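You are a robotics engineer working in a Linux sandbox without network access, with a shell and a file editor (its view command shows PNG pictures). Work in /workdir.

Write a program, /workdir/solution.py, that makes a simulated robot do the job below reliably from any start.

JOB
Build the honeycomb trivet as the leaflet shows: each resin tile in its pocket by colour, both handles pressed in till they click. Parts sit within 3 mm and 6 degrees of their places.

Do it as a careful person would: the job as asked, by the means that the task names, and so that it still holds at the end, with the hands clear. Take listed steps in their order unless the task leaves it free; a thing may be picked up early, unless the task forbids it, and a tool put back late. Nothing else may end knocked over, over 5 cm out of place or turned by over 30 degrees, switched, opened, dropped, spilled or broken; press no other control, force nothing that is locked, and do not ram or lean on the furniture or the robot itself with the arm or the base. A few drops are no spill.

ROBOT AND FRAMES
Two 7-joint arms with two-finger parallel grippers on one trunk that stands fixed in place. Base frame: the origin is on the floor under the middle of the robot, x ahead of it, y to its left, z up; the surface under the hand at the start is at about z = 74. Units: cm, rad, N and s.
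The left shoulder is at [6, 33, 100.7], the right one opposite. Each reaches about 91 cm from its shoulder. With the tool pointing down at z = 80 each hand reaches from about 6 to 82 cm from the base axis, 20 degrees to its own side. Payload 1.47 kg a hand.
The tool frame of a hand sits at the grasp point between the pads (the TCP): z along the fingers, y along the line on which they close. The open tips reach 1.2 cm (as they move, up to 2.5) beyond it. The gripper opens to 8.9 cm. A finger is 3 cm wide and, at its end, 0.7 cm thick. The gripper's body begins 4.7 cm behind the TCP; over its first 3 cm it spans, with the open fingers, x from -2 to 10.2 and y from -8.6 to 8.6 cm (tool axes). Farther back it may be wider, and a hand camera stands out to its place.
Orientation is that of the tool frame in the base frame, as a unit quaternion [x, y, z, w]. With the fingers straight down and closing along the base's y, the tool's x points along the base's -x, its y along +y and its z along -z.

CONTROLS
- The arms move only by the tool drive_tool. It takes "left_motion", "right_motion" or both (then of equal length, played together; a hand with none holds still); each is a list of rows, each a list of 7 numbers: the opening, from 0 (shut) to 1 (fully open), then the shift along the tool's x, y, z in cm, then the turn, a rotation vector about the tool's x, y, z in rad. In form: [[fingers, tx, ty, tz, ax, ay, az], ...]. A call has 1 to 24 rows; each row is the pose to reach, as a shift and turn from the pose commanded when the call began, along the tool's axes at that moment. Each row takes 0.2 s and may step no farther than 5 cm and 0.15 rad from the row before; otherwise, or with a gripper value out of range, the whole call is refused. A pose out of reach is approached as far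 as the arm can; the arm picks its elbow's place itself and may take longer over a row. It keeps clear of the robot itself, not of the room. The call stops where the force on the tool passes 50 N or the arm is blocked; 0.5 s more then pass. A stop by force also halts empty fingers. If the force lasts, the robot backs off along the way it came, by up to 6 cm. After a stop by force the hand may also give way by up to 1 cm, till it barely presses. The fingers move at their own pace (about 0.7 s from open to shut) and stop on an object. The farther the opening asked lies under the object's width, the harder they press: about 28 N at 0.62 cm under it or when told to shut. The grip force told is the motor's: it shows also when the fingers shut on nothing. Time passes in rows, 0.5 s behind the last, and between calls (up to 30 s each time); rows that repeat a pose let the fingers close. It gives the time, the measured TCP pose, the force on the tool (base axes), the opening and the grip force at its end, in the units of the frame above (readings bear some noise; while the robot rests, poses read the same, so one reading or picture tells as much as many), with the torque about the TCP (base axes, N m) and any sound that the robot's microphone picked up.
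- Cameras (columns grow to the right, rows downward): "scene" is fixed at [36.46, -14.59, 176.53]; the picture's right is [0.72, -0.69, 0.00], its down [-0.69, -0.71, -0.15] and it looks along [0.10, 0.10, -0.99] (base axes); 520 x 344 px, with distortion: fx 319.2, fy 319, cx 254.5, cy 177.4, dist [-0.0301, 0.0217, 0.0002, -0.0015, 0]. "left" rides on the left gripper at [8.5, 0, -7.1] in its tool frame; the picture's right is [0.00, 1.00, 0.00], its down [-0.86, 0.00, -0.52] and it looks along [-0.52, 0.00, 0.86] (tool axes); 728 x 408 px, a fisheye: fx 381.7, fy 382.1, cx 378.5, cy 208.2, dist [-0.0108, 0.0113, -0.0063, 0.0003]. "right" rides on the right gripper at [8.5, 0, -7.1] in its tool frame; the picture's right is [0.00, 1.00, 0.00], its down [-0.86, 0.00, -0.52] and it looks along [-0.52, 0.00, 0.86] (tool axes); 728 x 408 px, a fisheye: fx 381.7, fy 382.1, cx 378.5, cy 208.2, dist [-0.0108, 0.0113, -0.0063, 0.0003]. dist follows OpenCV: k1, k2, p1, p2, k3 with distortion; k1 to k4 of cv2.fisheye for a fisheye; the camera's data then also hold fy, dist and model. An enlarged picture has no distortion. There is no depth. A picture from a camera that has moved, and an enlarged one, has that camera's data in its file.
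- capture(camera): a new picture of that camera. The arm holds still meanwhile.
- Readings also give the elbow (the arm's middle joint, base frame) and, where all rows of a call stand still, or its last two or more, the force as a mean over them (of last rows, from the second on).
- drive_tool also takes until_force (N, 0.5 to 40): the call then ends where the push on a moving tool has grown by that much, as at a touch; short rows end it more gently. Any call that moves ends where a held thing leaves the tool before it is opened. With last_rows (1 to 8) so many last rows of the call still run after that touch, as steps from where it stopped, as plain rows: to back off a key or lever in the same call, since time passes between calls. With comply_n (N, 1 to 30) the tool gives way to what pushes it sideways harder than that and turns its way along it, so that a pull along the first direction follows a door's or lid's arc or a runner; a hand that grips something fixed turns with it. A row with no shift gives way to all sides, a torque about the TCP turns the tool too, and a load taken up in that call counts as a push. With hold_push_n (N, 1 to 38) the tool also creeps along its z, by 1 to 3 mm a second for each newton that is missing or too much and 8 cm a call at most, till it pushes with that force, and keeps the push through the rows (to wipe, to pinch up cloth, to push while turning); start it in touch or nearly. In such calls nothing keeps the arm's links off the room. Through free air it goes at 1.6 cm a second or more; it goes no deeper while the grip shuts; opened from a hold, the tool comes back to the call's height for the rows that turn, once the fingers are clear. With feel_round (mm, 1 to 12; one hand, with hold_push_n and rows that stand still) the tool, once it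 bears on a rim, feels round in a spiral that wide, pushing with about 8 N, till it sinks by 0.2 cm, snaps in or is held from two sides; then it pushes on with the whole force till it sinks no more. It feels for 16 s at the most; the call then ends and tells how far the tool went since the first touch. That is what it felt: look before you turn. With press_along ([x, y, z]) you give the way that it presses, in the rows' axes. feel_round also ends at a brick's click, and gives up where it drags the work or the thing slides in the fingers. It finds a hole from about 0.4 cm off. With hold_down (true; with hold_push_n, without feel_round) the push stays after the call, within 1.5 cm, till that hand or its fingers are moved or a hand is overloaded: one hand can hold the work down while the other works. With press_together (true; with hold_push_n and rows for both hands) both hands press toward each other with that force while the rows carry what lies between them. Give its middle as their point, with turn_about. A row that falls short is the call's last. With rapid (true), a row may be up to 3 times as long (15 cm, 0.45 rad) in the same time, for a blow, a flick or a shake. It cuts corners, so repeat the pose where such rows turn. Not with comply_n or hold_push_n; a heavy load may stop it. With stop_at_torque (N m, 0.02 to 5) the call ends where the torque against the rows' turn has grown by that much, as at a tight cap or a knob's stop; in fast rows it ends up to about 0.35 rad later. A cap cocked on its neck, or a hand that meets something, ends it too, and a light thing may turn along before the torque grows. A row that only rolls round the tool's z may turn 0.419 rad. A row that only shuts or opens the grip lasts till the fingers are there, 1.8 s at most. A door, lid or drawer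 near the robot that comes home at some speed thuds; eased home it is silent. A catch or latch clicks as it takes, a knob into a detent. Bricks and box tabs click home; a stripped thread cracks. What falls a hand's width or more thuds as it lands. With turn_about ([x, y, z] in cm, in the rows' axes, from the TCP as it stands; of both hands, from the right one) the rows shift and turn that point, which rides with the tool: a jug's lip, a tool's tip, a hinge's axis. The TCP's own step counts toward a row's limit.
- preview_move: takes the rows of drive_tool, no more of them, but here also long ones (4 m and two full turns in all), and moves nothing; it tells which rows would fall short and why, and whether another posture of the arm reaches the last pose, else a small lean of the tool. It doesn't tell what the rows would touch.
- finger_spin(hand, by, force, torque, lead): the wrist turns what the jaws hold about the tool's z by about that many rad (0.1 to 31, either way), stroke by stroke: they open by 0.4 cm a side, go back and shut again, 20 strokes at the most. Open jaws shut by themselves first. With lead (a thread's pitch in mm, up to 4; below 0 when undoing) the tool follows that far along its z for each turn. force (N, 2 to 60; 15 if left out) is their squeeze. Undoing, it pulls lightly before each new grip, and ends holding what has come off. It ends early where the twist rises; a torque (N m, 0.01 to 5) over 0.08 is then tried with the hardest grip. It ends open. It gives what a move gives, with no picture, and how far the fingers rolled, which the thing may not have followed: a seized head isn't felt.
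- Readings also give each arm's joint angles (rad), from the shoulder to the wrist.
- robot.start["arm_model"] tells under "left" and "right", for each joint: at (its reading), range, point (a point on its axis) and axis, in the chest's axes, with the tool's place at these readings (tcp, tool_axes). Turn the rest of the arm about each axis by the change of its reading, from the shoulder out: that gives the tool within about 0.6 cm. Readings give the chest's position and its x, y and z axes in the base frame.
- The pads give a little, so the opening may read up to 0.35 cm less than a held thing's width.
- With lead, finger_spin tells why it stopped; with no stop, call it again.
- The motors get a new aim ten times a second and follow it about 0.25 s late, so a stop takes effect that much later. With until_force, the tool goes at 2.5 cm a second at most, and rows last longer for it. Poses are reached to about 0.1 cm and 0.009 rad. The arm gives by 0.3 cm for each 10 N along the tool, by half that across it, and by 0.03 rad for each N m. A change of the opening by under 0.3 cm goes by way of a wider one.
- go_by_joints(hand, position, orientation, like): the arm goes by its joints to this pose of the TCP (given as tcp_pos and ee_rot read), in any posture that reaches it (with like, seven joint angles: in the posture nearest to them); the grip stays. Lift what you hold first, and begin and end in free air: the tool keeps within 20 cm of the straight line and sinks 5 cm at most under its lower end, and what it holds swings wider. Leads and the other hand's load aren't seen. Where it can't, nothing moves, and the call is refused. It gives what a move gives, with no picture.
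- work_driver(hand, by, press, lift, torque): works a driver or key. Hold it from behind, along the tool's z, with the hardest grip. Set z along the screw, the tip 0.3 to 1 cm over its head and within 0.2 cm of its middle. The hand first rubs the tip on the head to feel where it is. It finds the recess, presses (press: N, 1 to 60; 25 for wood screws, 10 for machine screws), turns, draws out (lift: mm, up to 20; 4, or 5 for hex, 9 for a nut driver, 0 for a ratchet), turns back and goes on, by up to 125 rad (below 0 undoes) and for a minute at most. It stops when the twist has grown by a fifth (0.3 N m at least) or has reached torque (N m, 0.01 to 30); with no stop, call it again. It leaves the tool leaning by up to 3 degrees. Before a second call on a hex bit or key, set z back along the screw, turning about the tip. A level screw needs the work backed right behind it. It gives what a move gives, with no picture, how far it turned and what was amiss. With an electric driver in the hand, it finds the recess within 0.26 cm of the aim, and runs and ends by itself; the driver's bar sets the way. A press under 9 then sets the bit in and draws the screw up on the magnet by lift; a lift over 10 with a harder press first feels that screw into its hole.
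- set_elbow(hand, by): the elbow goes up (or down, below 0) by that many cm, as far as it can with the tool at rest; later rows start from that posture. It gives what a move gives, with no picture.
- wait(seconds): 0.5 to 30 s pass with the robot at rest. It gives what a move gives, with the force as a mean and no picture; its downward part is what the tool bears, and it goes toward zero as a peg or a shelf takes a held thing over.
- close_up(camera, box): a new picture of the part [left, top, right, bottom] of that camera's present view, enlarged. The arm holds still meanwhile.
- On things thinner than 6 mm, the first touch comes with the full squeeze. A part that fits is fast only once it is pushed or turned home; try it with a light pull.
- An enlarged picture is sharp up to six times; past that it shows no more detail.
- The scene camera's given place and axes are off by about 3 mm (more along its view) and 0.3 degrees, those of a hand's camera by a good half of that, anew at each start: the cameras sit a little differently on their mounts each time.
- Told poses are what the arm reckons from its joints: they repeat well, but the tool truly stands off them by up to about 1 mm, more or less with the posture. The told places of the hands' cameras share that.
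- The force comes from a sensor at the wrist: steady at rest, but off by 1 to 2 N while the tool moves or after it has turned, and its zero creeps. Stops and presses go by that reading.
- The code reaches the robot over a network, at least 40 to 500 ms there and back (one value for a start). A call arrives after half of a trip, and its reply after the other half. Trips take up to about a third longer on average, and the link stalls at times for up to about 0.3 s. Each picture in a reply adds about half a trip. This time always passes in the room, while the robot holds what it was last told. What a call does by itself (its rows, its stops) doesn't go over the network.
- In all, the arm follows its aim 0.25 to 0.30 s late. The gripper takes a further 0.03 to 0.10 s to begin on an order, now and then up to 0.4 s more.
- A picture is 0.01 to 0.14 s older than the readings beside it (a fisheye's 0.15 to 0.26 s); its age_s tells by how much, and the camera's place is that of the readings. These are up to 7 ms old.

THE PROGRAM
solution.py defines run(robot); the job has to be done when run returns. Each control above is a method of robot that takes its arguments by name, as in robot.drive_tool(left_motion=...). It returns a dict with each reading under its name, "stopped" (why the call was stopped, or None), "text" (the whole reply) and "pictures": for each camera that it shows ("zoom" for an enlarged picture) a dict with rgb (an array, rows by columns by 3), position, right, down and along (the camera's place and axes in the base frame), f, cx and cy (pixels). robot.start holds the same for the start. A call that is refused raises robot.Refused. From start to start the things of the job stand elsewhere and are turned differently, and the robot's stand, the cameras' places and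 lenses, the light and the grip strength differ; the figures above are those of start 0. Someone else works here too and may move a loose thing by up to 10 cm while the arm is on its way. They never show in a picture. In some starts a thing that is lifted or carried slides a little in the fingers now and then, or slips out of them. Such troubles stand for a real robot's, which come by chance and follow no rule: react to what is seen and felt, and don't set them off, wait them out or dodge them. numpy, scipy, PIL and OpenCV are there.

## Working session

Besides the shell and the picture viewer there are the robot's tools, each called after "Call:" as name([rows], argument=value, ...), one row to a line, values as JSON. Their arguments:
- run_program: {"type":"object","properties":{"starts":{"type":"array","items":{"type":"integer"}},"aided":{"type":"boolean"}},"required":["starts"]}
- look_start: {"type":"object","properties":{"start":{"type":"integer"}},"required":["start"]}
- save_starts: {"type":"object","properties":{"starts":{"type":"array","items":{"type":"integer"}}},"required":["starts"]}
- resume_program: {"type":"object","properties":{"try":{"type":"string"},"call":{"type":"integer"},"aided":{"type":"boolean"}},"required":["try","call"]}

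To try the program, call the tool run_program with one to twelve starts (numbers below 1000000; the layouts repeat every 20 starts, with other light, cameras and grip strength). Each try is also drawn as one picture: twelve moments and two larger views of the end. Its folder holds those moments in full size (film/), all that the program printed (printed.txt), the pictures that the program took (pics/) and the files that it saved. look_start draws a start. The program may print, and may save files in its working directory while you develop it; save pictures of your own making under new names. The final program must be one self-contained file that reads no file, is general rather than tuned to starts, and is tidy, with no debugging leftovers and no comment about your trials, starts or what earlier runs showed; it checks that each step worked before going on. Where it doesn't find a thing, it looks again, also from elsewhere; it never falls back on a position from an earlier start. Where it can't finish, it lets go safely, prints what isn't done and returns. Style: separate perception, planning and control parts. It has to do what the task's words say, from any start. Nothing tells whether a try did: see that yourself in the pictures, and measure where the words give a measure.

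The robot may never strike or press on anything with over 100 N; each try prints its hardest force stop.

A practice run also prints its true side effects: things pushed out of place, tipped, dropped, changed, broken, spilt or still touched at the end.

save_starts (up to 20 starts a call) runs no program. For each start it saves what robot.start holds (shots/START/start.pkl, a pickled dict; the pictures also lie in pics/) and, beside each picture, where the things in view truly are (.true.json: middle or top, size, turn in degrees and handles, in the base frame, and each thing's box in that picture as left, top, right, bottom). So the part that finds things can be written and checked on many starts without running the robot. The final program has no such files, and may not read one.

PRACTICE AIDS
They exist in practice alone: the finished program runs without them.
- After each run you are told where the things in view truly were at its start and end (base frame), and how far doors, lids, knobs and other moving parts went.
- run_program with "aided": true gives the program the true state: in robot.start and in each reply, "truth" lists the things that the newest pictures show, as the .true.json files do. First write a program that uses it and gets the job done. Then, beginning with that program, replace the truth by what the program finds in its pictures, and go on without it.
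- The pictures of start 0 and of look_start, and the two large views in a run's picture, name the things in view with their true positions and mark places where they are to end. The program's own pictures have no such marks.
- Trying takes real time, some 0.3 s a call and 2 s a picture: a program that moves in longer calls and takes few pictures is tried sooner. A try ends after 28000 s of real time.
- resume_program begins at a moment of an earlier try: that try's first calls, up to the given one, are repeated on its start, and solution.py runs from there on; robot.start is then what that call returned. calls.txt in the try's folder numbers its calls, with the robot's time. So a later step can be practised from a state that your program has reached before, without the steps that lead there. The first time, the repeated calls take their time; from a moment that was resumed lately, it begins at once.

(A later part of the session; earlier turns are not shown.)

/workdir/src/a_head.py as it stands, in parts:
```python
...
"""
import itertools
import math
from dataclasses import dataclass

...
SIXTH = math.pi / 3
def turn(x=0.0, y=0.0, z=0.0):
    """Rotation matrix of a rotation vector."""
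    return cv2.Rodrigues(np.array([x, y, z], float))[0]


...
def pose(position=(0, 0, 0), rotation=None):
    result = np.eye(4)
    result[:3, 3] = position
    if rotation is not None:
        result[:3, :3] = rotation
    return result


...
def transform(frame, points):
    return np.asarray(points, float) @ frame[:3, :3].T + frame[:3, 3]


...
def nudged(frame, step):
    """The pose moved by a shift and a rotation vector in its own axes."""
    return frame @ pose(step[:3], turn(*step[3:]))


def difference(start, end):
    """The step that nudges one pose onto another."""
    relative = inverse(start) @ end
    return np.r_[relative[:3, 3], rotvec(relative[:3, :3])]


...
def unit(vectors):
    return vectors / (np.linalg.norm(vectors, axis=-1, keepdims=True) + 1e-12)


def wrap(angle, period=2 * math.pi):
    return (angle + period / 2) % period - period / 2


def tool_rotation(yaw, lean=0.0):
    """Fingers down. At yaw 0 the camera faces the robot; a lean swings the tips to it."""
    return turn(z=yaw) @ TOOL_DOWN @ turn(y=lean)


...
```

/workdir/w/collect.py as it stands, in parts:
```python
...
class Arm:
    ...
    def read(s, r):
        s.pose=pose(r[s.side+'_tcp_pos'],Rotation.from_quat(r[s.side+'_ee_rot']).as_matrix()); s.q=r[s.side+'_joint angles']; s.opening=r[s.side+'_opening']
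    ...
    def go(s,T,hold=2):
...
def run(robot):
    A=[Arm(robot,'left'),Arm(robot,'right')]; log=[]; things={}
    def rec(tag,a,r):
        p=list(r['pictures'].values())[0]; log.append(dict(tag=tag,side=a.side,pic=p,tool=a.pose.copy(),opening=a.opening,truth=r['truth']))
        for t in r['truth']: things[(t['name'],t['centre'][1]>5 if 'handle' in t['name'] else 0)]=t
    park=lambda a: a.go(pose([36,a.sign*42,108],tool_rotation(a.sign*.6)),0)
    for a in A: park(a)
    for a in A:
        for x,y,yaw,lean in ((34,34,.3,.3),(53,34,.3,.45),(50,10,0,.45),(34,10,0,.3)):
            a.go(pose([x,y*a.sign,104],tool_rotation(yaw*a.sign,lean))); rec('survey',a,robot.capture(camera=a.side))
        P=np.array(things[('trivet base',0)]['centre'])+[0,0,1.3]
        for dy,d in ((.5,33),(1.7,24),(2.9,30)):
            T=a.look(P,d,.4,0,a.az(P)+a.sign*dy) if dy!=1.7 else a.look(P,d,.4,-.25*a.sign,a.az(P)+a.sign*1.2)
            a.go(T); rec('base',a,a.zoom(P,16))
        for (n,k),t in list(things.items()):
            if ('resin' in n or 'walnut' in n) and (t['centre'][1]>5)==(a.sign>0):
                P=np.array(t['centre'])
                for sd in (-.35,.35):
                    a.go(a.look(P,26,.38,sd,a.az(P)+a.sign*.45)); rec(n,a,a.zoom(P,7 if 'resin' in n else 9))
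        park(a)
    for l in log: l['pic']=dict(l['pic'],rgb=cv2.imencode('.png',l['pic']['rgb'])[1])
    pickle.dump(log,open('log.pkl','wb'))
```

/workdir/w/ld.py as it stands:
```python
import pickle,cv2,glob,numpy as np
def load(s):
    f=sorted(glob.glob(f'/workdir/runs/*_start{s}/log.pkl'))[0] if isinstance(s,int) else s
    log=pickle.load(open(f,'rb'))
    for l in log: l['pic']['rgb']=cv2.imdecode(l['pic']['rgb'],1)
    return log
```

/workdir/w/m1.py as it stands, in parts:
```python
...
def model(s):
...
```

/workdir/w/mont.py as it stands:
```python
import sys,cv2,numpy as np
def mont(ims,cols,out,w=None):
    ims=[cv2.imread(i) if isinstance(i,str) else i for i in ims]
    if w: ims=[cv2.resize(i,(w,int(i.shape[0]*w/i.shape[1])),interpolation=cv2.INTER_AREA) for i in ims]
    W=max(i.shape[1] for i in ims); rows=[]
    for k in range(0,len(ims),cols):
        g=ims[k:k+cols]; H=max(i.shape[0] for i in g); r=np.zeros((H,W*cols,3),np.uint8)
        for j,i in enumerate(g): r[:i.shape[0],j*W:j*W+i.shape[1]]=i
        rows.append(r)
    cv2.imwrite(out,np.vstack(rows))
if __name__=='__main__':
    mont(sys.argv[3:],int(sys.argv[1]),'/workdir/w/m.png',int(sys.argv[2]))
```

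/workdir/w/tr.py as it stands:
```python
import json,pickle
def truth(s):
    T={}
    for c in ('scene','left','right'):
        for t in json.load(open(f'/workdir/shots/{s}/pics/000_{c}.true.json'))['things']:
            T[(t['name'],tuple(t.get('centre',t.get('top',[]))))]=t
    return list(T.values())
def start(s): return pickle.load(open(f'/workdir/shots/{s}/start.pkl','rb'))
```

View /workdir/w/m.png

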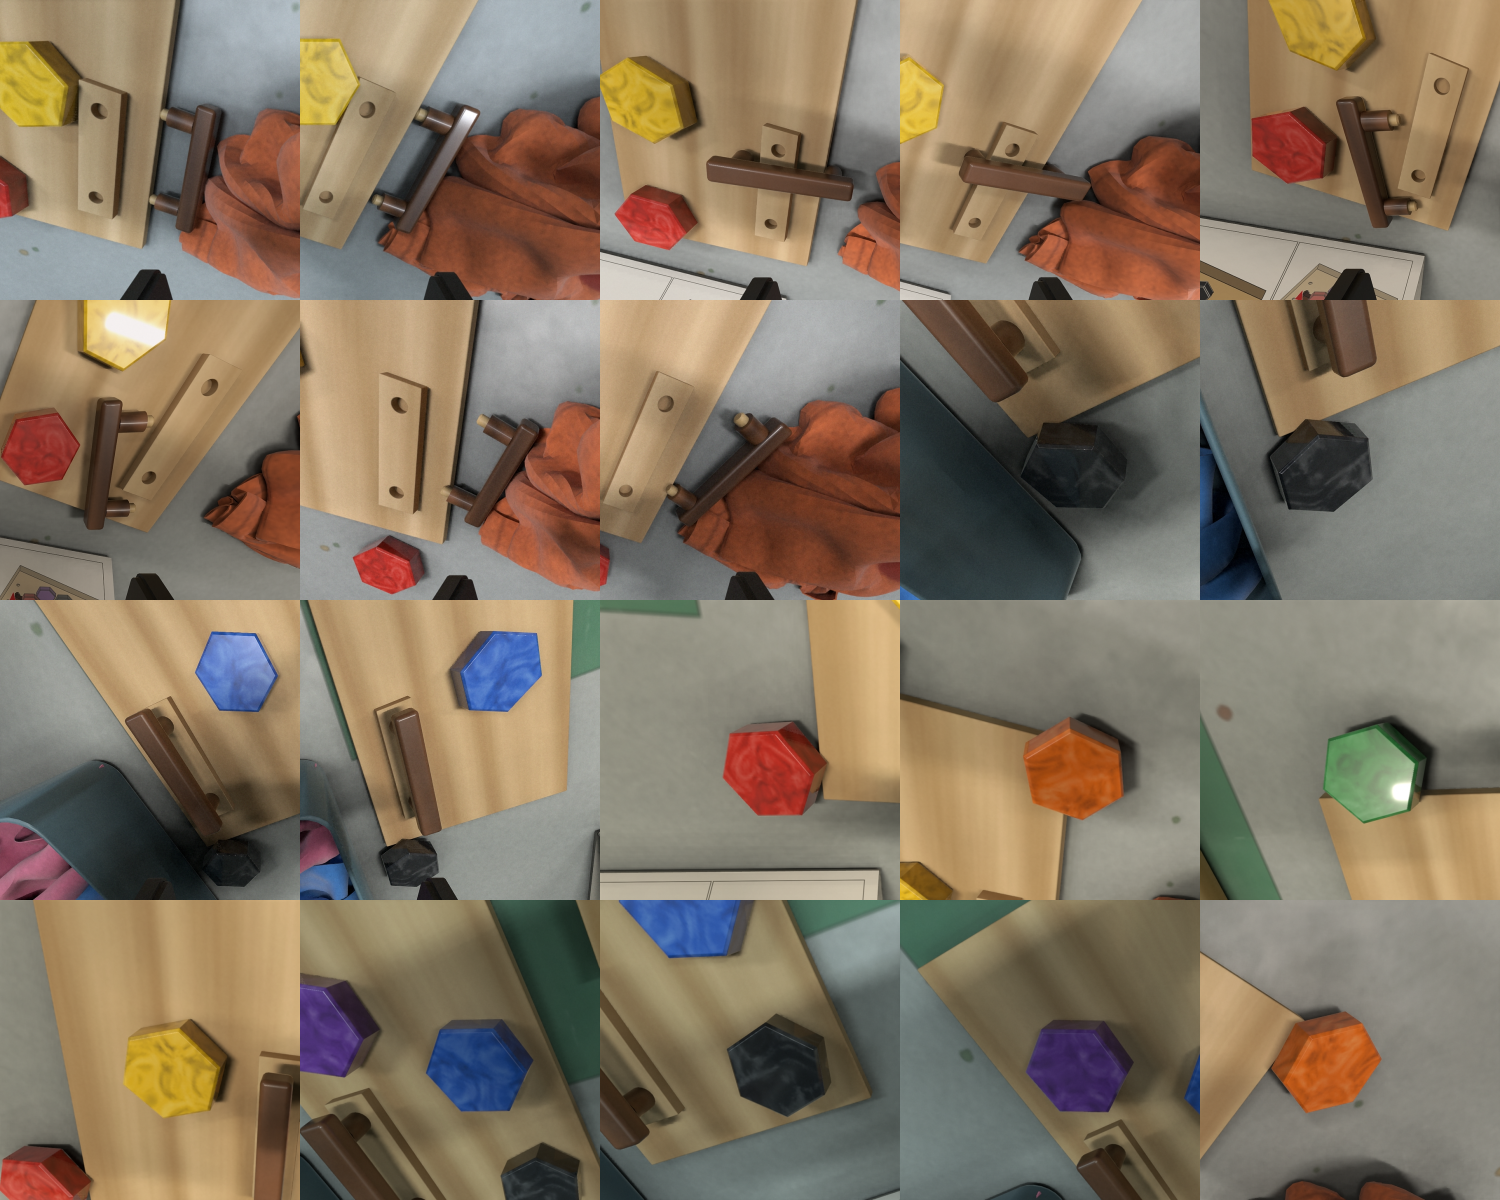

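```bash
cd /workdir/src; python3 - <<'E'
s=open('../w/collect.py').read()
s=s.replace("""    for a in A: park(a)
""","""    for a in A:
        park(a); T=pose([36,a.sign*42,108],tool_rotation(a.sign*.9))
        r=robot.go_by_joints(hand=a.side,position=T[:3,3].tolist(),orientation=Rotation.from_matrix(T[:3,:3]).as_quat().tolist(),like=[-.3,-.5,0,2.1,0,1.5,-2.5]); q=a.q; a.read(r); print(q,a.q)
""")
s=s.replace("park=lambda a: a.go(pose([36,a.sign*42,108],tool_rotation(a.sign*.6)),0)","park=lambda a: a.go(pose([36,a.sign*42,108],tool_rotation(a.sign*.9)),0)")
s=s.replace("""        for x,y,yaw,lean in ((34,34,.3,.3),(53,34,.3,.45),(50,10,0,.45),(34,10,0,.3)):
            a.go(pose([x,y*a.sign,104],tool_rotation(yaw*a.sign,lean))); rec('survey',a,robot.capture(camera=a.side))
""","""        a.grip=.05
        for x,y,z,yaw,lean in ((38,30,110,.25,.15),(53,38,108,.4,.1),(67,27,104,.25,.05),(61,9,105,0,.05),(50,20,108,.1,.1),(40,7,110,0,.15)):
            a.go(pose([x,y*a.sign,z],tool_rotation(yaw*a.sign,lean))); rec('survey',a,robot.capture(camera=a.side))
        a.grip=1
""")
s=s.replace("(2.9,30)","(2.6,30)")
open('../w/collect.py','w').write(s)
E
cat a_head.py ../w/collect.py > ../solution.py
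```

```text
(no output)
```

Call:
run_program(starts=[43,45,52,53,54], aided=true)

```text
start 43: the program ran to its end; ended at 112 s after 78 calls; force stops 0; side effects: none; picture: runs/005_start43/film.png
truly, at the start (base frame, cm): trivet base middle [56.9, -6.6, 75.3], turned -19.0 degrees; red resin tile middle [71.0, 13.2, 75.9], turned -90.0 degrees; blue resin tile middle [62.1, -23.8, 75.9], turned -67.0 degrees; orange resin tile middle [43.3, 25.6, 75.0], turned 19.0 degrees; green resin tile middle [52.0, 12.6, 75.9], turned -113.0 degrees; black resin tile middle [71.0, -25.2, 75.9], turned -107.0 degrees; purple resin tile middle [42.6, -27.3, 75.0], turned -178.0 degrees; yellow resin tile middle [63.3, 13.1, 75.9], turned -79.0 degrees; walnut handle middle [65.3, 22.3, 76.8], turned 149.0 degrees; walnut handle middle [68.4, -34.0, 76.8], turned 130.0 degrees; four-tile board middle [62.3, 17.5, 74.9], turned -90.0 degrees; three-tile board middle [62.3, -29.5, 74.9], turned -90.0 degrees; orange t-shirt middle [65.3, 38.3, 77.1], its own corners (two of the hem, then the upper outer ends) [[62.0, 37.3, 74.7], [64.9, 36.8, 74.1], [71.5, 29.9, 74.1], [62.9, 48.2, 74.2]], the middle of its top edge [70.0, 41.0, 74.2], 21% lying open
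truly, at the end (base frame, cm): trivet base middle [56.9, -6.6, 75.3], turned -19.0 degrees; red resin tile middle [71.0, 13.2, 75.9], turned -90.0 degrees; blue resin tile middle [62.1, -23.8, 75.9], turned -67.0 degrees; orange resin tile middle [43.3, 25.6, 75.0], turned 19.0 degrees; green resin tile middle [52.0, 12.6, 75.9], turned -113.0 degrees; black resin tile middle [71.0, -25.2, 75.9], turned -107.0 degrees; purple resin tile middle [42.6, -27.3, 75.0], turned -178.0 degrees; yellow resin tile middle [63.3, 13.1, 75.9], turned -79.0 degrees; walnut handle middle [65.3, 22.3, 76.8], turned 149.0 degrees; walnut handle middle [68.4, -34.0, 76.8], turned 130.0 degrees; jig jaw middle [54.2, 56.7, 74.6], turned 90.0 degrees; orange t-shirt middle [65.3, 38.3, 77.1], its own corners (two of the hem, then the upper outer ends) [[62.0, 37.3, 74.7], [64.9, 36.8, 74.1], [71.5, 29.9, 74.1], [62.9, 48.2, 74.2]], the middle of its top edge [70.0, 41.0, 74.2], 21% lying open; three-tile board middle [62.3, -29.5, 74.9], turned -90.0 degrees
[0.099, -0.59, -0.281, 2.225, -0.157, 1.491, -2.365] [-0.199, -0.56, -0.066, 2.229, -0.038, 1.473, -2.494]
[0.845, -0.869, -0.703, 2.196, -0.52, 1.663, -1.946] [-0.197, -0.562, -0.066, 2.229, -0.038, 1.473, -2.492]

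start 45: the program ran to its end; ended at 99 s after 78 calls; force stops 0; side effects: none; picture: runs/005_start45/film.png
truly, at the start (base frame, cm): trivet base middle [65.6, -6.9, 75.3], turned -88.0 degrees; red resin tile middle [76.0, 11.9, 75.9], turned -95.0 degrees; blue resin tile middle [67.3, -25.2, 75.9], turned -76.0 degrees; orange resin tile middle [62.6, 21.7, 75.9], turned -108.0 degrees; green resin tile middle [50.5, 17.2, 75.0], turned 78.0 degrees; black resin tile middle [76.0, -25.2, 75.9], turned -107.0 degrees; purple resin tile middle [47.8, -23.4, 75.0], turned 168.0 degrees; yellow resin tile middle [68.0, 10.9, 75.9], turned 84.0 degrees; walnut handle middle [73.8, 21.1, 76.8], turned 179.0 degrees; walnut handle middle [71.8, -34.0, 77.1], turned -90.0 degrees; three-tile board middle [67.3, -29.5, 74.9], turned -90.0 degrees; pink polishing cloth middle [74.7, -50.2, 76.5], its own corners [[77.6, -60.1, 74.7], [68.9, -56.0, 74.7], [69.2, -40.9, 75.1], [77.1, -44.1, 74.5]], 30% lying open; laundry basket middle [79.0, -50.5, 79.0], turned -90.0 degrees; four-tile board middle [67.7, 17.0, 74.9], turned -95.0 degrees; blue polishing cloth middle [83.6, -50.5, 76.4], its own corners [[85.3, -45.0, 74.5], [78.4, -41.6, 74.5], [79.3, -57.5, 74.5], [89.1, -60.1, 74.7]], 31% lying open; orange t-shirt middle [70.3, 38.3, 77.1], its own corners (two of the hem, then the upper outer ends) [[67.0, 37.3, 74.7], [69.9, 36.8, 74.1], [76.5, 29.9, 74.1], [67.9, 48.2, 74.2]], the middle of its top edge [75.0, 41.0, 74.2], 21% lying open
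truly, at the end (base frame, cm): trivet base middle [65.6, -6.9, 75.3], turned -88.0 degrees; red resin tile middle [76.0, 11.9, 75.9], turned -95.0 degrees; blue resin tile middle [67.3, -25.2, 75.9], turned -76.0 degrees; orange resin tile middle [62.6, 21.7, 75.9], turned -108.0 degrees; green resin tile middle [50.5, 17.2, 75.0], turned 78.0 degrees; black resin tile middle [76.0, -25.2, 75.9], turned -107.0 degrees; purple resin tile middle [47.8, -23.4, 75.0], turned 168.0 degrees; yellow resin tile middle [68.0, 10.9, 75.9], turned 84.0 degrees; walnut handle middle [73.8, 21.1, 76.8], turned 179.0 degrees; walnut handle middle [71.8, -34.0, 77.1], turned -90.0 degrees; jig jaw middle [59.2, 56.7, 74.6], turned 90.0 degrees
[0.298, -0.634, -0.419, 2.224, -0.236, 1.511, -2.269] [-0.197, -0.562, -0.07, 2.229, -0.033, 1.475, -2.492]
[-2.25, 0.901, 2.423, 2.192, -0.548, 1.684, -1.915] [-0.195, -0.56, -0.068, 2.227, -0.037, 1.478, -2.491]

start 52: the program ran to its end; ended at 129 s after 78 calls; force stops 0; side effects: none; picture: runs/005_start52/film.png
truly, at the start (base frame, cm): trivet base middle [54.0, 4.0, 75.3], turned -90.0 degrees; red resin tile middle [66.0, 23.2, 75.9], turned -90.0 degrees; blue resin tile middle [57.3, -15.2, 75.9], turned -76.0 degrees; orange resin tile middle [48.5, 34.3, 75.9], turned 96.0 degrees; green resin tile middle [37.4, 18.5, 75.0], turned 127.0 degrees; black resin tile middle [65.2, -13.6, 75.9], turned -153.0 degrees; purple resin tile middle [37.0, -3.0, 75.0], turned -52.0 degrees; yellow resin tile middle [58.4, 22.9, 75.9], turned -27.0 degrees; walnut handle middle [61.4, 37.9, 75.2], turned 56.0 degrees; walnut handle middle [61.8, -24.0, 77.1], turned -90.0 degrees; four-tile board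 middle [57.3, 27.5, 74.9], turned -90.0 degrees; three-tile board middle [57.3, -19.5, 74.9], turned -90.0 degrees; orange t-shirt middle [60.3, 48.3, 77.1], its own corners (two of the hem, then the upper outer ends) [[57.1, 47.3, 74.7], [59.9, 46.7, 74.1], [66.5, 39.9, 74.1], [57.9, 58.2, 74.2]], the middle of its top edge [65.0, 51.0, 74.2], 21% lying open
truly, at the end (base frame, cm): trivet base middle [54.0, 4.0, 75.3], turned -90.0 degrees; red resin tile middle [66.0, 23.2, 75.9], turned -90.0 degrees; blue resin tile middle [57.3, -15.2, 75.9], turned -76.0 degrees; orange resin tile middle [48.5, 34.3, 75.9], turned 96.0 degrees; green resin tile middle [37.4, 18.5, 75.0], turned 127.0 degrees; black resin tile middle [65.2, -13.6, 75.9], turned -153.0 degrees; purple resin tile middle [37.0, -3.0, 75.0], turned -52.0 degrees; yellow resin tile middle [58.4, 22.9, 75.9], turned -27.0 degrees; walnut handle middle [61.4, 37.9, 75.2], turned 56.0 degrees; walnut handle middle [61.8, -24.0, 77.1], turned -90.0 degrees; orange t-shirt middle [60.3, 48.3, 77.1], its own corners (two of the hem, then the upper outer ends) [[57.1, 47.3, 74.7], [59.9, 46.7, 74.1], [66.5, 39.9, 74.1], [57.9, 58.2, 74.2]], the middle of its top edge [65.0, 51.0, 74.2], 21% lying open; four-tile board middle [57.3, 27.5, 74.9], turned -90.0 degrees; pink polishing cloth middle [64.7, -40.2, 76.5], its own corners [[67.6, -50.1, 74.7], [58.9, -46.0, 74.7], [59.1, -30.9, 75.1], [67.1, -34.2, 74.5]], 30% lying open; jig jaw middle [49.2, 66.6, 74.6], turned 90.0 degrees
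[0.932, -0.925, -0.733, 2.187, -0.567, 1.703, -1.892] [-0.202, -0.56, -0.063, 2.229, -0.033, 1.475, -2.499]
[0.23, -0.613, -0.377, 2.22, -0.204, 1.504, -2.309] [-0.202, -0.562, -0.065, 2.231, -0.035, 1.47, -2.496]

start 53: the program ran to its end; ended at 98 s after 78 calls; force stops 0; side effects: none; picture: runs/005_start53/film.png
truly, at the start (base frame, cm): trivet base middle [58.3, 1.1, 75.3], turned 12.0 degrees; red resin tile middle [71.0, 18.2, 75.9], turned -90.0 degrees; blue resin tile middle [62.3, -22.1, 75.9], turned 36.0 degrees; orange resin tile middle [55.1, 28.8, 75.9], turned 154.0 degrees; green resin tile middle [54.5, 19.5, 75.9], turned 5.0 degrees; black resin tile middle [77.2, -30.9, 75.5], turned 89.0 degrees; purple resin tile middle [49.9, -25.7, 75.9], turned 66.0 degrees; yellow resin tile middle [62.3, 18.2, 75.9], turned -79.0 degrees; walnut handle middle [66.8, 27.0, 77.1], turned -90.0 degrees; walnut handle middle [66.8, -29.0, 77.1], turned -90.0 degrees; three-tile board middle [62.3, -24.5, 74.9], turned -90.0 degrees; pink polishing cloth middle [69.7, -45.2, 76.5], its own corners [[72.6, -55.1, 74.7], [63.9, -51.0, 74.7], [64.2, -35.9, 75.1], [72.1, -39.1, 74.5]], 30% lying open; four-tile board middle [62.3, 22.5, 74.9], turned -90.0 degrees
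truly, at the end (base frame, cm): trivet base middle [58.3, 1.1, 75.3], turned 12.0 degrees; red resin tile middle [71.0, 18.2, 75.9], turned -90.0 degrees; blue resin tile middle [62.3, -22.1, 75.9], turned 36.0 degrees; orange resin tile middle [55.1, 28.8, 75.9], turned 154.0 degrees; green resin tile middle [54.5, 19.5, 75.9], turned 5.0 degrees; black resin tile middle [77.2, -30.9, 75.5], turned 89.0 degrees; purple resin tile middle [49.9, -25.7, 75.9], turned 66.0 degrees; yellow resin tile middle [62.3, 18.2, 75.9], turned -79.0 degrees; walnut handle middle [66.8, 27.0, 77.1], turned -90.0 degrees; walnut handle middle [66.8, -29.0, 77.1], turned -90.0 degrees; orange t-shirt middle [65.3, 43.3, 77.1], its own corners (two of the hem, then the upper outer ends) [[62.0, 42.3, 74.7], [64.9, 41.8, 74.1], [71.5, 34.9, 74.1], [62.9, 53.2, 74.2]], the middle of its top edge [70.0, 46.0, 74.2], 21% lying open; jig jaw middle [54.2, 61.7, 74.6], turned 90.0 degrees
[0.497, -0.682, -0.538, 2.208, -0.328, 1.55, -2.169] [-0.197, -0.565, -0.068, 2.229, -0.037, 1.473, -2.494]
[0.937, -0.92, -0.735, 2.18, -0.567, 1.709, -1.89] [-0.194, -0.562, -0.072, 2.231, -0.038, 1.473, -2.496]

start 54: the program ran to its end; ended at 117 s after 78 calls; force stops 0; side effects: none; picture: runs/005_start54/film.png
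truly, at the start (base frame, cm): trivet base middle [44.7, 8.6, 75.3], turned 180.0 degrees; red resin tile middle [65.0, 9.9, 75.0], turned -84.0 degrees; blue resin tile middle [51.9, -5.6, 75.8], turned 107.0 degrees; orange resin tile middle [46.4, 41.2, 75.7], turned -54.0 degrees; green resin tile middle [48.3, 21.2, 75.0], turned 94.0 degrees; black resin tile middle [66.2, -9.4, 75.9], turned -106.0 degrees; purple resin tile middle [35.9, -5.9, 75.0], turned 133.0 degrees; yellow resin tile middle [57.3, 28.2, 75.9], turned -79.0 degrees; walnut handle middle [61.8, 37.0, 77.1], turned -90.0 degrees; walnut handle middle [62.1, -18.3, 77.1], turned -89.0 degrees; four-tile board middle [57.3, 32.5, 74.9], turned -90.0 degrees; three-tile board middle [57.6, -13.8, 74.9], turned -89.0 degrees; orange t-shirt middle [60.3, 53.3, 77.1], its own corners (two of the hem, then the upper outer ends) [[57.0, 52.3, 74.7], [59.9, 51.8, 74.1], [66.5, 44.9, 74.1], [57.9, 63.2, 74.2]], the middle of its top edge [65.0, 56.0, 74.2], 21% lying open; pink polishing cloth middle [64.7, -35.2, 76.5], its own corners [[67.6, -45.1, 74.7], [58.9, -41.0, 74.7], [59.1, -25.9, 75.1], [67.1, -29.1, 74.5]], 30% lying open; laundry basket middle [69.0, -35.5, 79.0], turned -90.0 degrees; jig jaw middle [49.2, 71.6, 74.6], turned 90.0 degrees
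truly, at the end (base frame, cm): trivet base middle [44.7, 8.6, 75.3], turned 180.0 degrees; red resin tile middle [65.0, 9.9, 75.0], turned -84.0 degrees; blue resin tile middle [51.9, -5.6, 75.8], turned 107.0 degrees; orange resin tile middle [46.4, 41.2, 75.7], turned -54.0 degrees; green resin tile middle [48.3, 21.2, 75.0], turned 94.0 degrees; black resin tile middle [66.2, -9.4, 75.9], turned -106.0 degrees; purple resin tile middle [35.9, -5.9, 75.0], turned 133.0 degrees; yellow resin tile middle [57.3, 28.2, 75.9], turned -79.0 degrees; walnut handle middle [61.8, 37.0, 77.1], turned -90.0 degrees; walnut handle middle [62.1, -18.3, 77.1], turned -89.0 degrees; orange t-shirt middle [60.3, 53.3, 77.1], its own corners (two of the hem, then the upper outer ends) [[57.0, 52.3, 74.7], [59.9, 51.8, 74.1], [66.5, 44.9, 74.1], [57.9, 63.2, 74.2]], the middle of its top edge [65.0, 56.0, 74.2], 21% lying open; four-tile board middle [57.3, 32.5, 74.9], turned -90.0 degrees; pink polishing cloth middle [64.7, -35.2, 76.5], its own corners [[67.6, -45.1, 74.7], [58.9, -41.0, 74.7], [59.1, -25.9, 75.1], [67.1, -29.1, 74.5]], 30% lying open
[0.644, -0.759, -0.614, 2.211, -0.412, 1.583, -2.077] [-0.199, -0.564, -0.066, 2.232, -0.038, 1.47, -2.496]
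[0.119, -0.599, -0.297, 2.229, -0.161, 1.491, -2.358] [-0.197, -0.562, -0.068, 2.229, -0.038, 1.473, -2.494]
```

```bash
cd /workdir/src; cat > b_shapes.py <<'E'

# ---- Shapes of the kit and of the hand --------------------------------------

def ring(radius, count, z=0.0, centre=(0.0, 0.0), phase=0.0):
    angles = phase + np.arange(count) * 2 * math.pi / count
    return np.c_[centre[0] + radius * np.cos(angles), centre[1] + radius * np.sin(angles),
                 np.full(count, z)]


def hexagon(across, z=0.0, centre=(0.0, 0.0)):
    """Hexagon with a corner on the x axis and so a flat facing the y axis."""
    return ring(across / math.sqrt(3), 6, z, centre)


def box(xs, ys, zs):
    return np.array(list(itertools.product(xs, ys, zs)), float)


def lattice(corners, spacing):
    """Points all over the faces of an axis-aligned box."""
    low, high = corners.min(0), corners.max(0)
    points = box(*(np.linspace(a, b, math.ceil((b - a) / spacing) + 1) for a, b in zip(low, high)))
    return points[((points == low) | (points == high)).any(1)]


def rounded_box(low, high, radius):
    ball = np.vstack([ring(radius * math.cos(a), 16, radius * math.sin(a))
                      for a in np.linspace(-math.pi / 2, math.pi / 2, 9)])
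    core = box(*zip(np.add(low, radius), np.subtract(high, radius)))
    outward = np.sign(core - core.mean(0))
    return np.vstack([c + ball[(ball * o > -1e-6).all(1)] for c, o in zip(core, outward)])


@dataclass
class Model:
    """A part as convex pieces, whose outlines are matched to edges in pictures."""
    pieces: list
    spacing: float              # between the samples along an outline
    merged: bool = False        # only the outline of the union counts
    recesses: int = 0           # so many of the first pieces are darker inside


# Base: origin in the middle of its top face, x along its length.
BASE_HALF = (12.5, 8.74)
BASE_HEIGHT = 2.6
POCKET_PITCH, POCKET_ACROSS, POCKET_DEPTH = 5.58, 4.97, 0.8
HOLE_X, HOLE_RADIUS = 10.7, 0.455
# Tile: origin in the middle of its top face.
TILE_ACROSS, TILE_HEIGHT, TILE_BEVEL = 4.8, 2.0, 0.15
# Handle: origin in the middle of the top of its bar, x along the bar.
BAR_LENGTH, BAR_WIDTH, BAR_HEIGHT = 10.0, 1.6, 1.4
LEG_X, LEG_RADIUS, LEG_END = 3.4, 0.7, 3.2
PEG_RADIUS, PEG_END = 0.4, 3.8

# The leaflet: yellow goes in the middle, then the others clockwise from the far side.
COLOURS = ("yellow", "orange", "blue", "red", "purple", "black", "green")
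POCKETS = dict(zip(COLOURS, [(0.0, 0.0)] + [
    (POCKET_PITCH * math.sin(k * SIXTH), POCKET_PITCH * math.cos(k * SIXTH)) for k in range(6)]))
TILE_SEATS = {colour: pose((*xy, TILE_HEIGHT - POCKET_DEPTH)) for colour, xy in POCKETS.items()}
HANDLE_SEATS = [pose((x, 0, LEG_END), turn(z=math.pi / 2)) for x in (-HOLE_X, HOLE_X)]

TILE_TOP = hexagon(TILE_ACROSS, -TILE_BEVEL)
TILE_BODY = np.vstack([hexagon(TILE_ACROSS - 2 * TILE_BEVEL), TILE_TOP,
                       hexagon(TILE_ACROSS, TILE_BEVEL - TILE_HEIGHT)])
TILE = Model([TILE_TOP, TILE_BODY], 0.3)
BAR = rounded_box((-BAR_LENGTH / 2, -BAR_WIDTH / 2, -BAR_HEIGHT),
                  (BAR_LENGTH / 2, BAR_WIDTH / 2, 0), 0.25)
HANDLE = Model([BAR] + [
    np.vstack([ring(radius, 20, -z, (x, 0)) for z in ends]) for x in (-LEG_X, LEG_X)
    for radius, ends in ((LEG_RADIUS, (BAR_HEIGHT, LEG_END)), (PEG_RADIUS, (LEG_END, PEG_END - 0.1)))
], 0.25, merged=True)
BASE_TOP = box((-BASE_HALF[0], BASE_HALF[0]), (-BASE_HALF[1], BASE_HALF[1]), (0,))
BASE = Model([hexagon(POCKET_ACROSS, 0, xy) for xy in POCKETS.values()]
             + [ring(HOLE_RADIUS, 24, 0, (x, y)) for x in (-HOLE_X, HOLE_X) for y in (-LEG_X, LEG_X)]
             + [BASE_TOP], 0.4, recesses=11)

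FULL_OPENING = 8.87
FINGER_HALF = 1.55


def tip_reach(opening):
    """How far the finger tips stand beyond the TCP; they swing back as they open."""
    return float(np.interp(opening, (0, 1.6, 3.6, 4.8, 5.5, 7.0, 8.87),
                           (2.5, 2.45, 2.32, 2.17, 2.06, 1.75, 1.18)))


def finger_boxes(opening):
    """Pad, backing and knuckle of both fingers, in the tool frame."""
    inner, tip = opening / 2, tip_reach(opening)
    one = [box((-FINGER_HALF, FINGER_HALF), (inner, inner + 0.7), (tip - 4.0, tip)),
           box((-0.8, 0.8), (inner, inner + 1.3), (tip - 4.2, tip - 0.85)),
           box((-1.3, 1.3), (inner, inner + 1.9), (tip - 5.8, tip - 4.0))]
    return one + [piece * (1, -1, 1) for piece in one]


def body_boxes(opening):
    """Linkages, housing and camera of a hand, in the tool frame."""
    tip = tip_reach(opening)
    outer = float(np.interp(opening, (0, 5.5, FULL_OPENING), (5.4, 7.5, 8.6)))
    middle = (outer + opening / 2 + 1.9) / 2
    links = [box((-1.2, 1.2), (opening / 2, middle), (tip - 7.0, tip - 4.6)),
             box((-1.0, 1.0), (middle, outer), (tip - 10.0, tip - 5.7))]
    return links + [piece * (1, -1, 1) for piece in links] + [
        box((-2.8, 2.8), (-5.1, 5.1), (-9.0, -4.7)), box((-3.8, 3.8), (-5.1, 5.1), (-20.0, -9.0)),
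        box((-5.3, -2.8), (-1.8, 1.8), (-12.2, -8.0)), box((7.8, 11.4), (-1.8, 1.8), (-10.2, -6.4))]

E
cat > c_view.py <<'E'

# =============================================================================
# Perception
# =============================================================================

EDGE_BINS = 12


class View:
    """One picture, its camera, and the parts of it that the robot's own hand hides."""

    def __init__(self, picture, hand=(), correction=np.eye(4)):
        self.rgb = np.asarray(picture["rgb"], np.uint8)
        self.size = np.array(self.rgb.shape[1::-1])
        axes = np.array([picture["right"], picture["down"], picture["along"]], float).T
        self.told = pose(picture["position"], Rotation.from_matrix(axes).as_matrix())
        self.frame = self.told @ correction
        self.focal = np.array([picture["f"], picture.get("fy", picture["f"])], float)
        self.centre = np.array([picture["cx"], picture["cy"]], float)
        self.fisheye = picture["dist"] if picture.get("model") == "fisheye" else None
        self.hidden = self.silhouette(hand, 0.3)

    def project(self, points):
        local = (np.asarray(points, float) - self.frame[:3, 3]) @ self.frame[:3, :3]
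        return project(local, self.focal, self.centre, self.fisheye)

    def scale(self, point):
        """Pixels per cm round a point."""
        ray = point - self.frame[:3, 3]
        depth = ray @ self.frame[:3, 2] if self.fisheye is None else np.linalg.norm(ray)
        return self.focal[0] / max(depth, 3.0)

    def silhouette(self, pieces, margin):
        """Mask of convex pieces, grown by a margin in cm."""
        mask = np.zeros(self.rgb.shape[:2], np.uint8)
        for piece in pieces:
            hull = cv2.convexHull(np.clip(self.project(piece), -2e4, 2e4).round().astype(np.int32))
            width = int(np.clip(2 * margin * self.scale(piece.mean(0)), 1, 200))
            cv2.fillConvexPoly(mask, hull, 1)
            cv2.polylines(mask, [hull], True, 1, width)
        return mask > 0

    def covered(self, pieces, margin=0.2):
        """This view with further things standing in the way."""
        other = copy.copy(self)
        other.hidden = self.hidden | self.silhouette(pieces, margin)
        return other

    def shows(self, pixels, border=4):
        inside = ((pixels > border) & (pixels < self.size - 1 - border)).all(-1)
        index = np.clip(pixels, 0, self.size - 1).round().astype(int)
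        return inside & ~self.hidden[index[..., 1], index[..., 0]]

    @cached_property
    def tones(self):
        """Logarithmic colours, in which contrast doesn't depend on the light."""
        return np.log(cv2.GaussianBlur(self.rgb.astype(np.float32), (0, 0), 1.0) + 20)

    @cached_property
    def features(self):
        """Red and blue against green, and brightness against the picture's own."""
        logs = np.log(cv2.GaussianBlur(self.rgb.astype(np.float32), (0, 0), 1.0) + 4)
        light = logs.max(2)
        return np.dstack([logs[..., 0] - logs[..., 1], logs[..., 2] - logs[..., 1],
                          light - np.percentile(light[::4, ::4], 70)]).astype(np.float32)

    @cached_property
    def edge_distances(self):
        """For each direction, the distance in pixels to the nearest edge that faces it."""
        dx, dy = (cv2.Sobel(self.tones, cv2.CV_32F, *order) / 8 for order in ((1, 0), (0, 1)))
        xx, yy, xy = (cv2.GaussianBlur((a * b).sum(2), (0, 0), 1.0)
                      for a, b in ((dx, dx), (dy, dy), (dx, dy)))
        angle = 0.5 * np.arctan2(2 * xy, xx - yy)
        strength = np.sqrt(np.hypot(xx - yy, 2 * xy))
        floor = max(0.014, 2.5 * float(np.median(strength[::4, ::4])))
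        edges = cv2.Canny(*((1e4 * strength * part(angle)).astype(np.int16)
                            for part in (np.cos, np.sin)), 1e4 * floor, 1.8e4 * floor,
                          L2gradient=True) > 0
        edges &= ~self.hidden
        width = math.pi / EDGE_BINS
        return np.array([cv2.distanceTransform(
            (~(edges & (abs(wrap(angle - k * width, math.pi)) < width))).astype(np.uint8),
            cv2.DIST_L2, 3) for k in range(EDGE_BINS)]).clip(0, 255).astype(np.uint8)


def project(local, focal, centre, fisheye=None):
    """Pixels of points given in a camera's frame."""
    flat = local[..., :2] / np.maximum(local[..., 2:], 0.05)
    if fisheye is not None:
        radius = np.linalg.norm(flat, axis=-1, keepdims=True) + 1e-9
        angle = np.arctan(radius)
        flat = flat * angle * np.polyval([*fisheye[::-1], 1.0], angle ** 2) / radius
    return flat * focal + centre


def sample(image, pixels):
    """Interpolated values of a picture at a two-dimensional array of pixels."""
    return cv2.remap(image, pixels.astype(np.float32), None, cv2.INTER_LINEAR,
                     borderMode=cv2.BORDER_REPLICATE)


# ---- Fitting a model's outline to edges --------------------------------------

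def outline(model, frame, view):
    """Visible outline samples: model points, outward normals in the picture, piece numbers."""
    scale = view.scale(frame[:3, 3])
    hulls, found = [], []
    for number, piece in enumerate(model.pieces):
        pixels = view.project(transform(frame, piece))
        order = cv2.convexHull(pixels.astype(np.float32), returnPoints=False)[:, 0]
        corners, points = pixels[order], piece[order]
        sides = np.roll(corners, -1, 0) - corners
        lengths = np.minimum(np.linalg.norm(sides, axis=1), 4000) + 1e-9
        normals = unit(np.c_[sides[:, 1], -sides[:, 0]])
        ends = np.cumsum(lengths)
        along = np.arange(0.5 * model.spacing * scale, ends[-1], model.spacing * scale)
        side = np.searchsorted(ends, along)
        share = 1 - (ends[side] - along) / lengths[side]
        spans = np.roll(points, -1, 0) - points
        found.append((points[side] + spans[side] * share[:, None], normals[side],
                      np.full(len(side), number)))
        hulls.append((normals, (normals * corners).sum(1)))
    points, normals, numbers = (np.concatenate(part) for part in zip(*found))
    pixels = view.project(transform(frame, points))
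    keep = view.shows(pixels)
    if model.merged:
        for number, (outward, offsets) in enumerate(hulls):
            keep &= (numbers == number) | ((pixels @ outward.T - offsets).max(1) > 0.06 * scale)
    return points[keep], normals[keep], numbers[keep]


@dataclass
class Matches:
    """Outline samples of one view and the edge pixels that were found for them."""
    view: View
    points: np.ndarray
    normals: np.ndarray
    edges: np.ndarray
    weights: np.ndarray

    def errors(self, frame):
        return ((self.view.project(transform(frame, self.points)) - self.edges)
                * self.normals).sum(1)


def match_edges(model, frame, view, reach):
    """Looks across the model's outline, up to reach cm, for the likeliest edge."""
    points, normals, numbers = outline(model, frame, view)
    if not len(points):
        return Matches(view, points, normals, np.zeros((0, 2)), np.zeros(0))
    pixels = view.project(transform(frame, points))
    span = max(3, math.ceil(reach * view.scale(frame[:3, 3])))
    offsets = np.arange(-span - 2, span + 3)
    lines = pixels[:, None] + offsets[:, None] * normals[:, None]
    tangents = (normals[:, ::-1] * (1, -1))[:, None]
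    profiles = np.mean([sample(view.tones, lines + k * tangents) for k in (-3, -1, 1, 3)], 0)
    slopes = (profiles[:, 2:] - profiles[:, :-2]) / 2
    strength = np.linalg.norm(slopes, axis=2)
    strength[(numbers < model.recesses)[:, None] & (slopes.sum(2) < 0)] = 0
    before, middle, after = strength[:, :-2], strength[:, 1:-1], strength[:, 2:]
    peaks = (middle >= before) & (middle > after) & view.shows(lines[:, 2:-2], 1)
    merit = peaks * np.sqrt(middle) * np.exp(-0.7 * (offsets[2:-2] / span) ** 2)
    best = np.arange(len(points)), merit.argmax(1)
    fraction = 0.5 * (before - after)[best] / ((before - 2 * middle + after)[best] - 1e-9)
    shift = offsets[2:-2][best[1]] + np.clip(fraction, -0.5, 0.5)
    weights = peaks[best] * np.clip((middle[best] - 0.008) / 0.02, 0, 1)
    return Matches(view, points, normals, pixels + shift[:, None] * normals, weights)


def robust_step(errors, weights, softness, prior, count):
    """One Gauss-Newton step on pixel errors with Cauchy weights and on plain prior errors."""
    steps = np.vstack([np.zeros(count), 1e-4 * np.eye(count)])
    values = np.array([np.r_[errors(step), prior(step)] for step in steps])
    slopes = (values[1:] - values[0]) / 1e-4
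    trust = np.ones(values.shape[1])
    trust[:len(weights)] = weights / (1 + (values[0, :len(weights)] / softness) ** 2) / softness ** 2
    return -np.linalg.solve((slopes * trust) @ slopes.T + 1e-6 * np.eye(count),
                            (slopes * trust) @ values[0])


@dataclass
class Fit:
    frame: np.ndarray
    support: float      # share of the visible outline that lies on edges
    length: float       # of the visible outline


def fit(model, frame, views, spread, reaches=(0.5, 0.35, 0.25, 0.15, 0.1, 0.1)):
    """Refines a pose; spread says how far it may plausibly move along and about its axes."""
    guess = frame
    for reach in reaches:
        matches = [match_edges(model, frame, view, reach) for view in views]
        weights = np.concatenate([m.weights for m in matches])
        scales = np.concatenate([np.full(len(m.weights), m.view.scale(frame[:3, 3]))
                                 for m in matches])
        for _ in range(2):
            frame = nudged(frame, robust_step(
                lambda step: np.concatenate([m.errors(nudged(frame, step)) for m in matches]),
                weights / 4, np.maximum(0.2 * reach * scales, 0.6),
                lambda step: difference(guess, nudged(frame, step)) / spread, 6))
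    errors = np.concatenate([m.errors(frame) for m in matches])
    close = weights * (abs(errors) < np.maximum(0.04 * scales, 1.0))
    return Fit(frame, float(close.sum() / max(len(close), 10)), len(close) * model.spacing)

E
sed -i 's/^import itertools/import copy\nimport itertools/; s/^from dataclasses import dataclass/from dataclasses import dataclass\nfrom functools import cached_property/' a_head.py
cat > ../w/dev.py <<'E'
import glob,sys,time
exec(''.join(open(f).read() for f in sorted(glob.glob('/workdir/src/[a-z]_*.py'))))
from ld import load
from tr import truth,start
from mont import mont
np.set_printoptions(precision=3,suppress=True,linewidth=170)
def view_of(l): return View(l['pic'],[transform(l['tool'],b) for b in finger_boxes(l['opening'])+body_boxes(l['opening'])[:4]])
def start_views(s):
    d=start(s); return [view_of(dict(pic=d['pictures'][k],opening=8.87,tool=pose(d[k+'_tcp_pos'],Rotation.from_quat(d[k+'_ee_rot']).as_matrix()))) for k in ('left','right')]
def draw(view,model,frame,col=(0,255,0),im=None):
    im=view.rgb[:,:,::-1].copy() if im is None else im
    for p in view.project(transform(frame,outline(model,frame,view)[0])): cv2.circle(im,tuple(int(v*8) for v in p),16,col,-1,cv2.LINE_AA,3)
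    return im
OLD=[22,26,27,31,33,37];NEW=[43,45,52,53,54]
E
cd ../w; cat > col.py <<'E'
from dev import *
from collections import defaultdict
D=defaultdict(list)
def add(v,ts):
    for t in ts:
        n=t['name']; c=np.array(t.get('centre',[0,0,0])); 
        if 'resin' in n: P=c+np.vstack([ring(1.5,6,1),ring(.6,3,1)]); n=n.split()[0]
        elif 'walnut' in n and t['tilt']==0: P=c+box([0],np.linspace(-4,4,9),[1.4])@turn(z=math.radians(t['yaw'])).T
        elif 't-shirt' in n: P=c+np.vstack([ring(4,9,1),ring(2,5,2)])
        elif 'trivet base' in n: P=c+box([-9.5,9.5],[-7,0,7],[1.3])@turn(z=math.radians(t['yaw'])).T
        elif 'three' in n:
            for nn,P in (('mat',c+box([-24,-28],[5,10,-3],[-.9])),('table',c+box([-24,-18],[-15,-20],[-.9]))):
                u=v.project(P);D[nn]+=list(sample(v.features,u[None])[0][v.shows(u)])
            continue
        else: continue
        u=v.project(P);D[n]+=list(sample(v.features,u[None])[0][v.shows(u)])
for s in range(20):
    for v in start_views(s): add(v,truth(s))
for s in OLD+NEW:
    for l in load(s): add(view_of(l),truth(s%20))
im=np.full((700,1500,3),255,np.uint8)
cols=dict(red=(0,0,255),blue=(255,0,0),orange=(0,140,255),green=(0,200,0),black=(0,0,0),purple=(200,0,160),yellow=(0,220,220),mat=(130,160,0),table=(170,170,170))
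for n,a in D.items():
    a=np.array(a);print(n,len(a),np.median(a,0),np.percentile(a,5,0),np.percentile(a,95,0))
    c=cols.get(n,{'w':(20,60,110),'o':(180,150,255),'t':(130,200,230)}.get(n[0]))
    for p in a[::2]:
        cv2.circle(im,(int(330+p[0]*200),int(250-p[1]*200)),1,c,-1);cv2.circle(im,(int(1080+p[0]*200),int(200-p[2]*200)),1,c,-1)
cv2.imwrite('m.png',im)
E
python3 col.py
```

```text
trivet base 1109 [ 0.162 -0.307  0.228] [ 0.07  -0.431 -0.092] [ 0.231 -0.205  0.389]
red 1411 [ 1.09  -0.134  0.066] [ 0.864 -0.207 -0.168] [ 1.207 -0.071  0.224]
blue 1741 [-0.501  0.567  0.108] [-0.628  0.392 -0.185] [-0.225  0.656  0.286]
orange 1184 [ 0.579 -0.755  0.288] [ 0.257 -1.087  0.045] [ 0.701 -0.15   0.405]
green 1442 [-0.766 -0.54  -0.102] [-0.993 -0.668 -0.394] [-0.207 -0.196  0.109]
black 1355 [-0.038  0.027 -1.068] [-0.128 -0.034 -1.412] [ 0.011  0.083 -0.728]
purple 1330 [ 0.412  0.75  -0.007] [ 0.111  0.276 -0.348] [0.524 0.867 0.291]
yellow 1701 [ 0.17  -1.189  0.259] [ 0.077 -1.415  0.014] [ 0.218 -0.679  0.407]
walnut handle 2050 [ 0.316 -0.26  -0.493] [ 0.223 -0.359 -0.884] [ 0.381 -0.165 -0.197]
mat 595 [-0.339 -0.184 -0.322] [-0.419 -0.252 -0.776] [-0.296 -0.129 -0.132]
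table 350 [-0.022 -0.017 -0.064] [-0.103 -0.053 -0.317] [0.006 0.038 0.04 ]
orange t-shirt 882 [ 0.588 -0.388 -0.132] [ 0.463 -0.482 -0.832] [ 0.711 -0.229  0.135]
```

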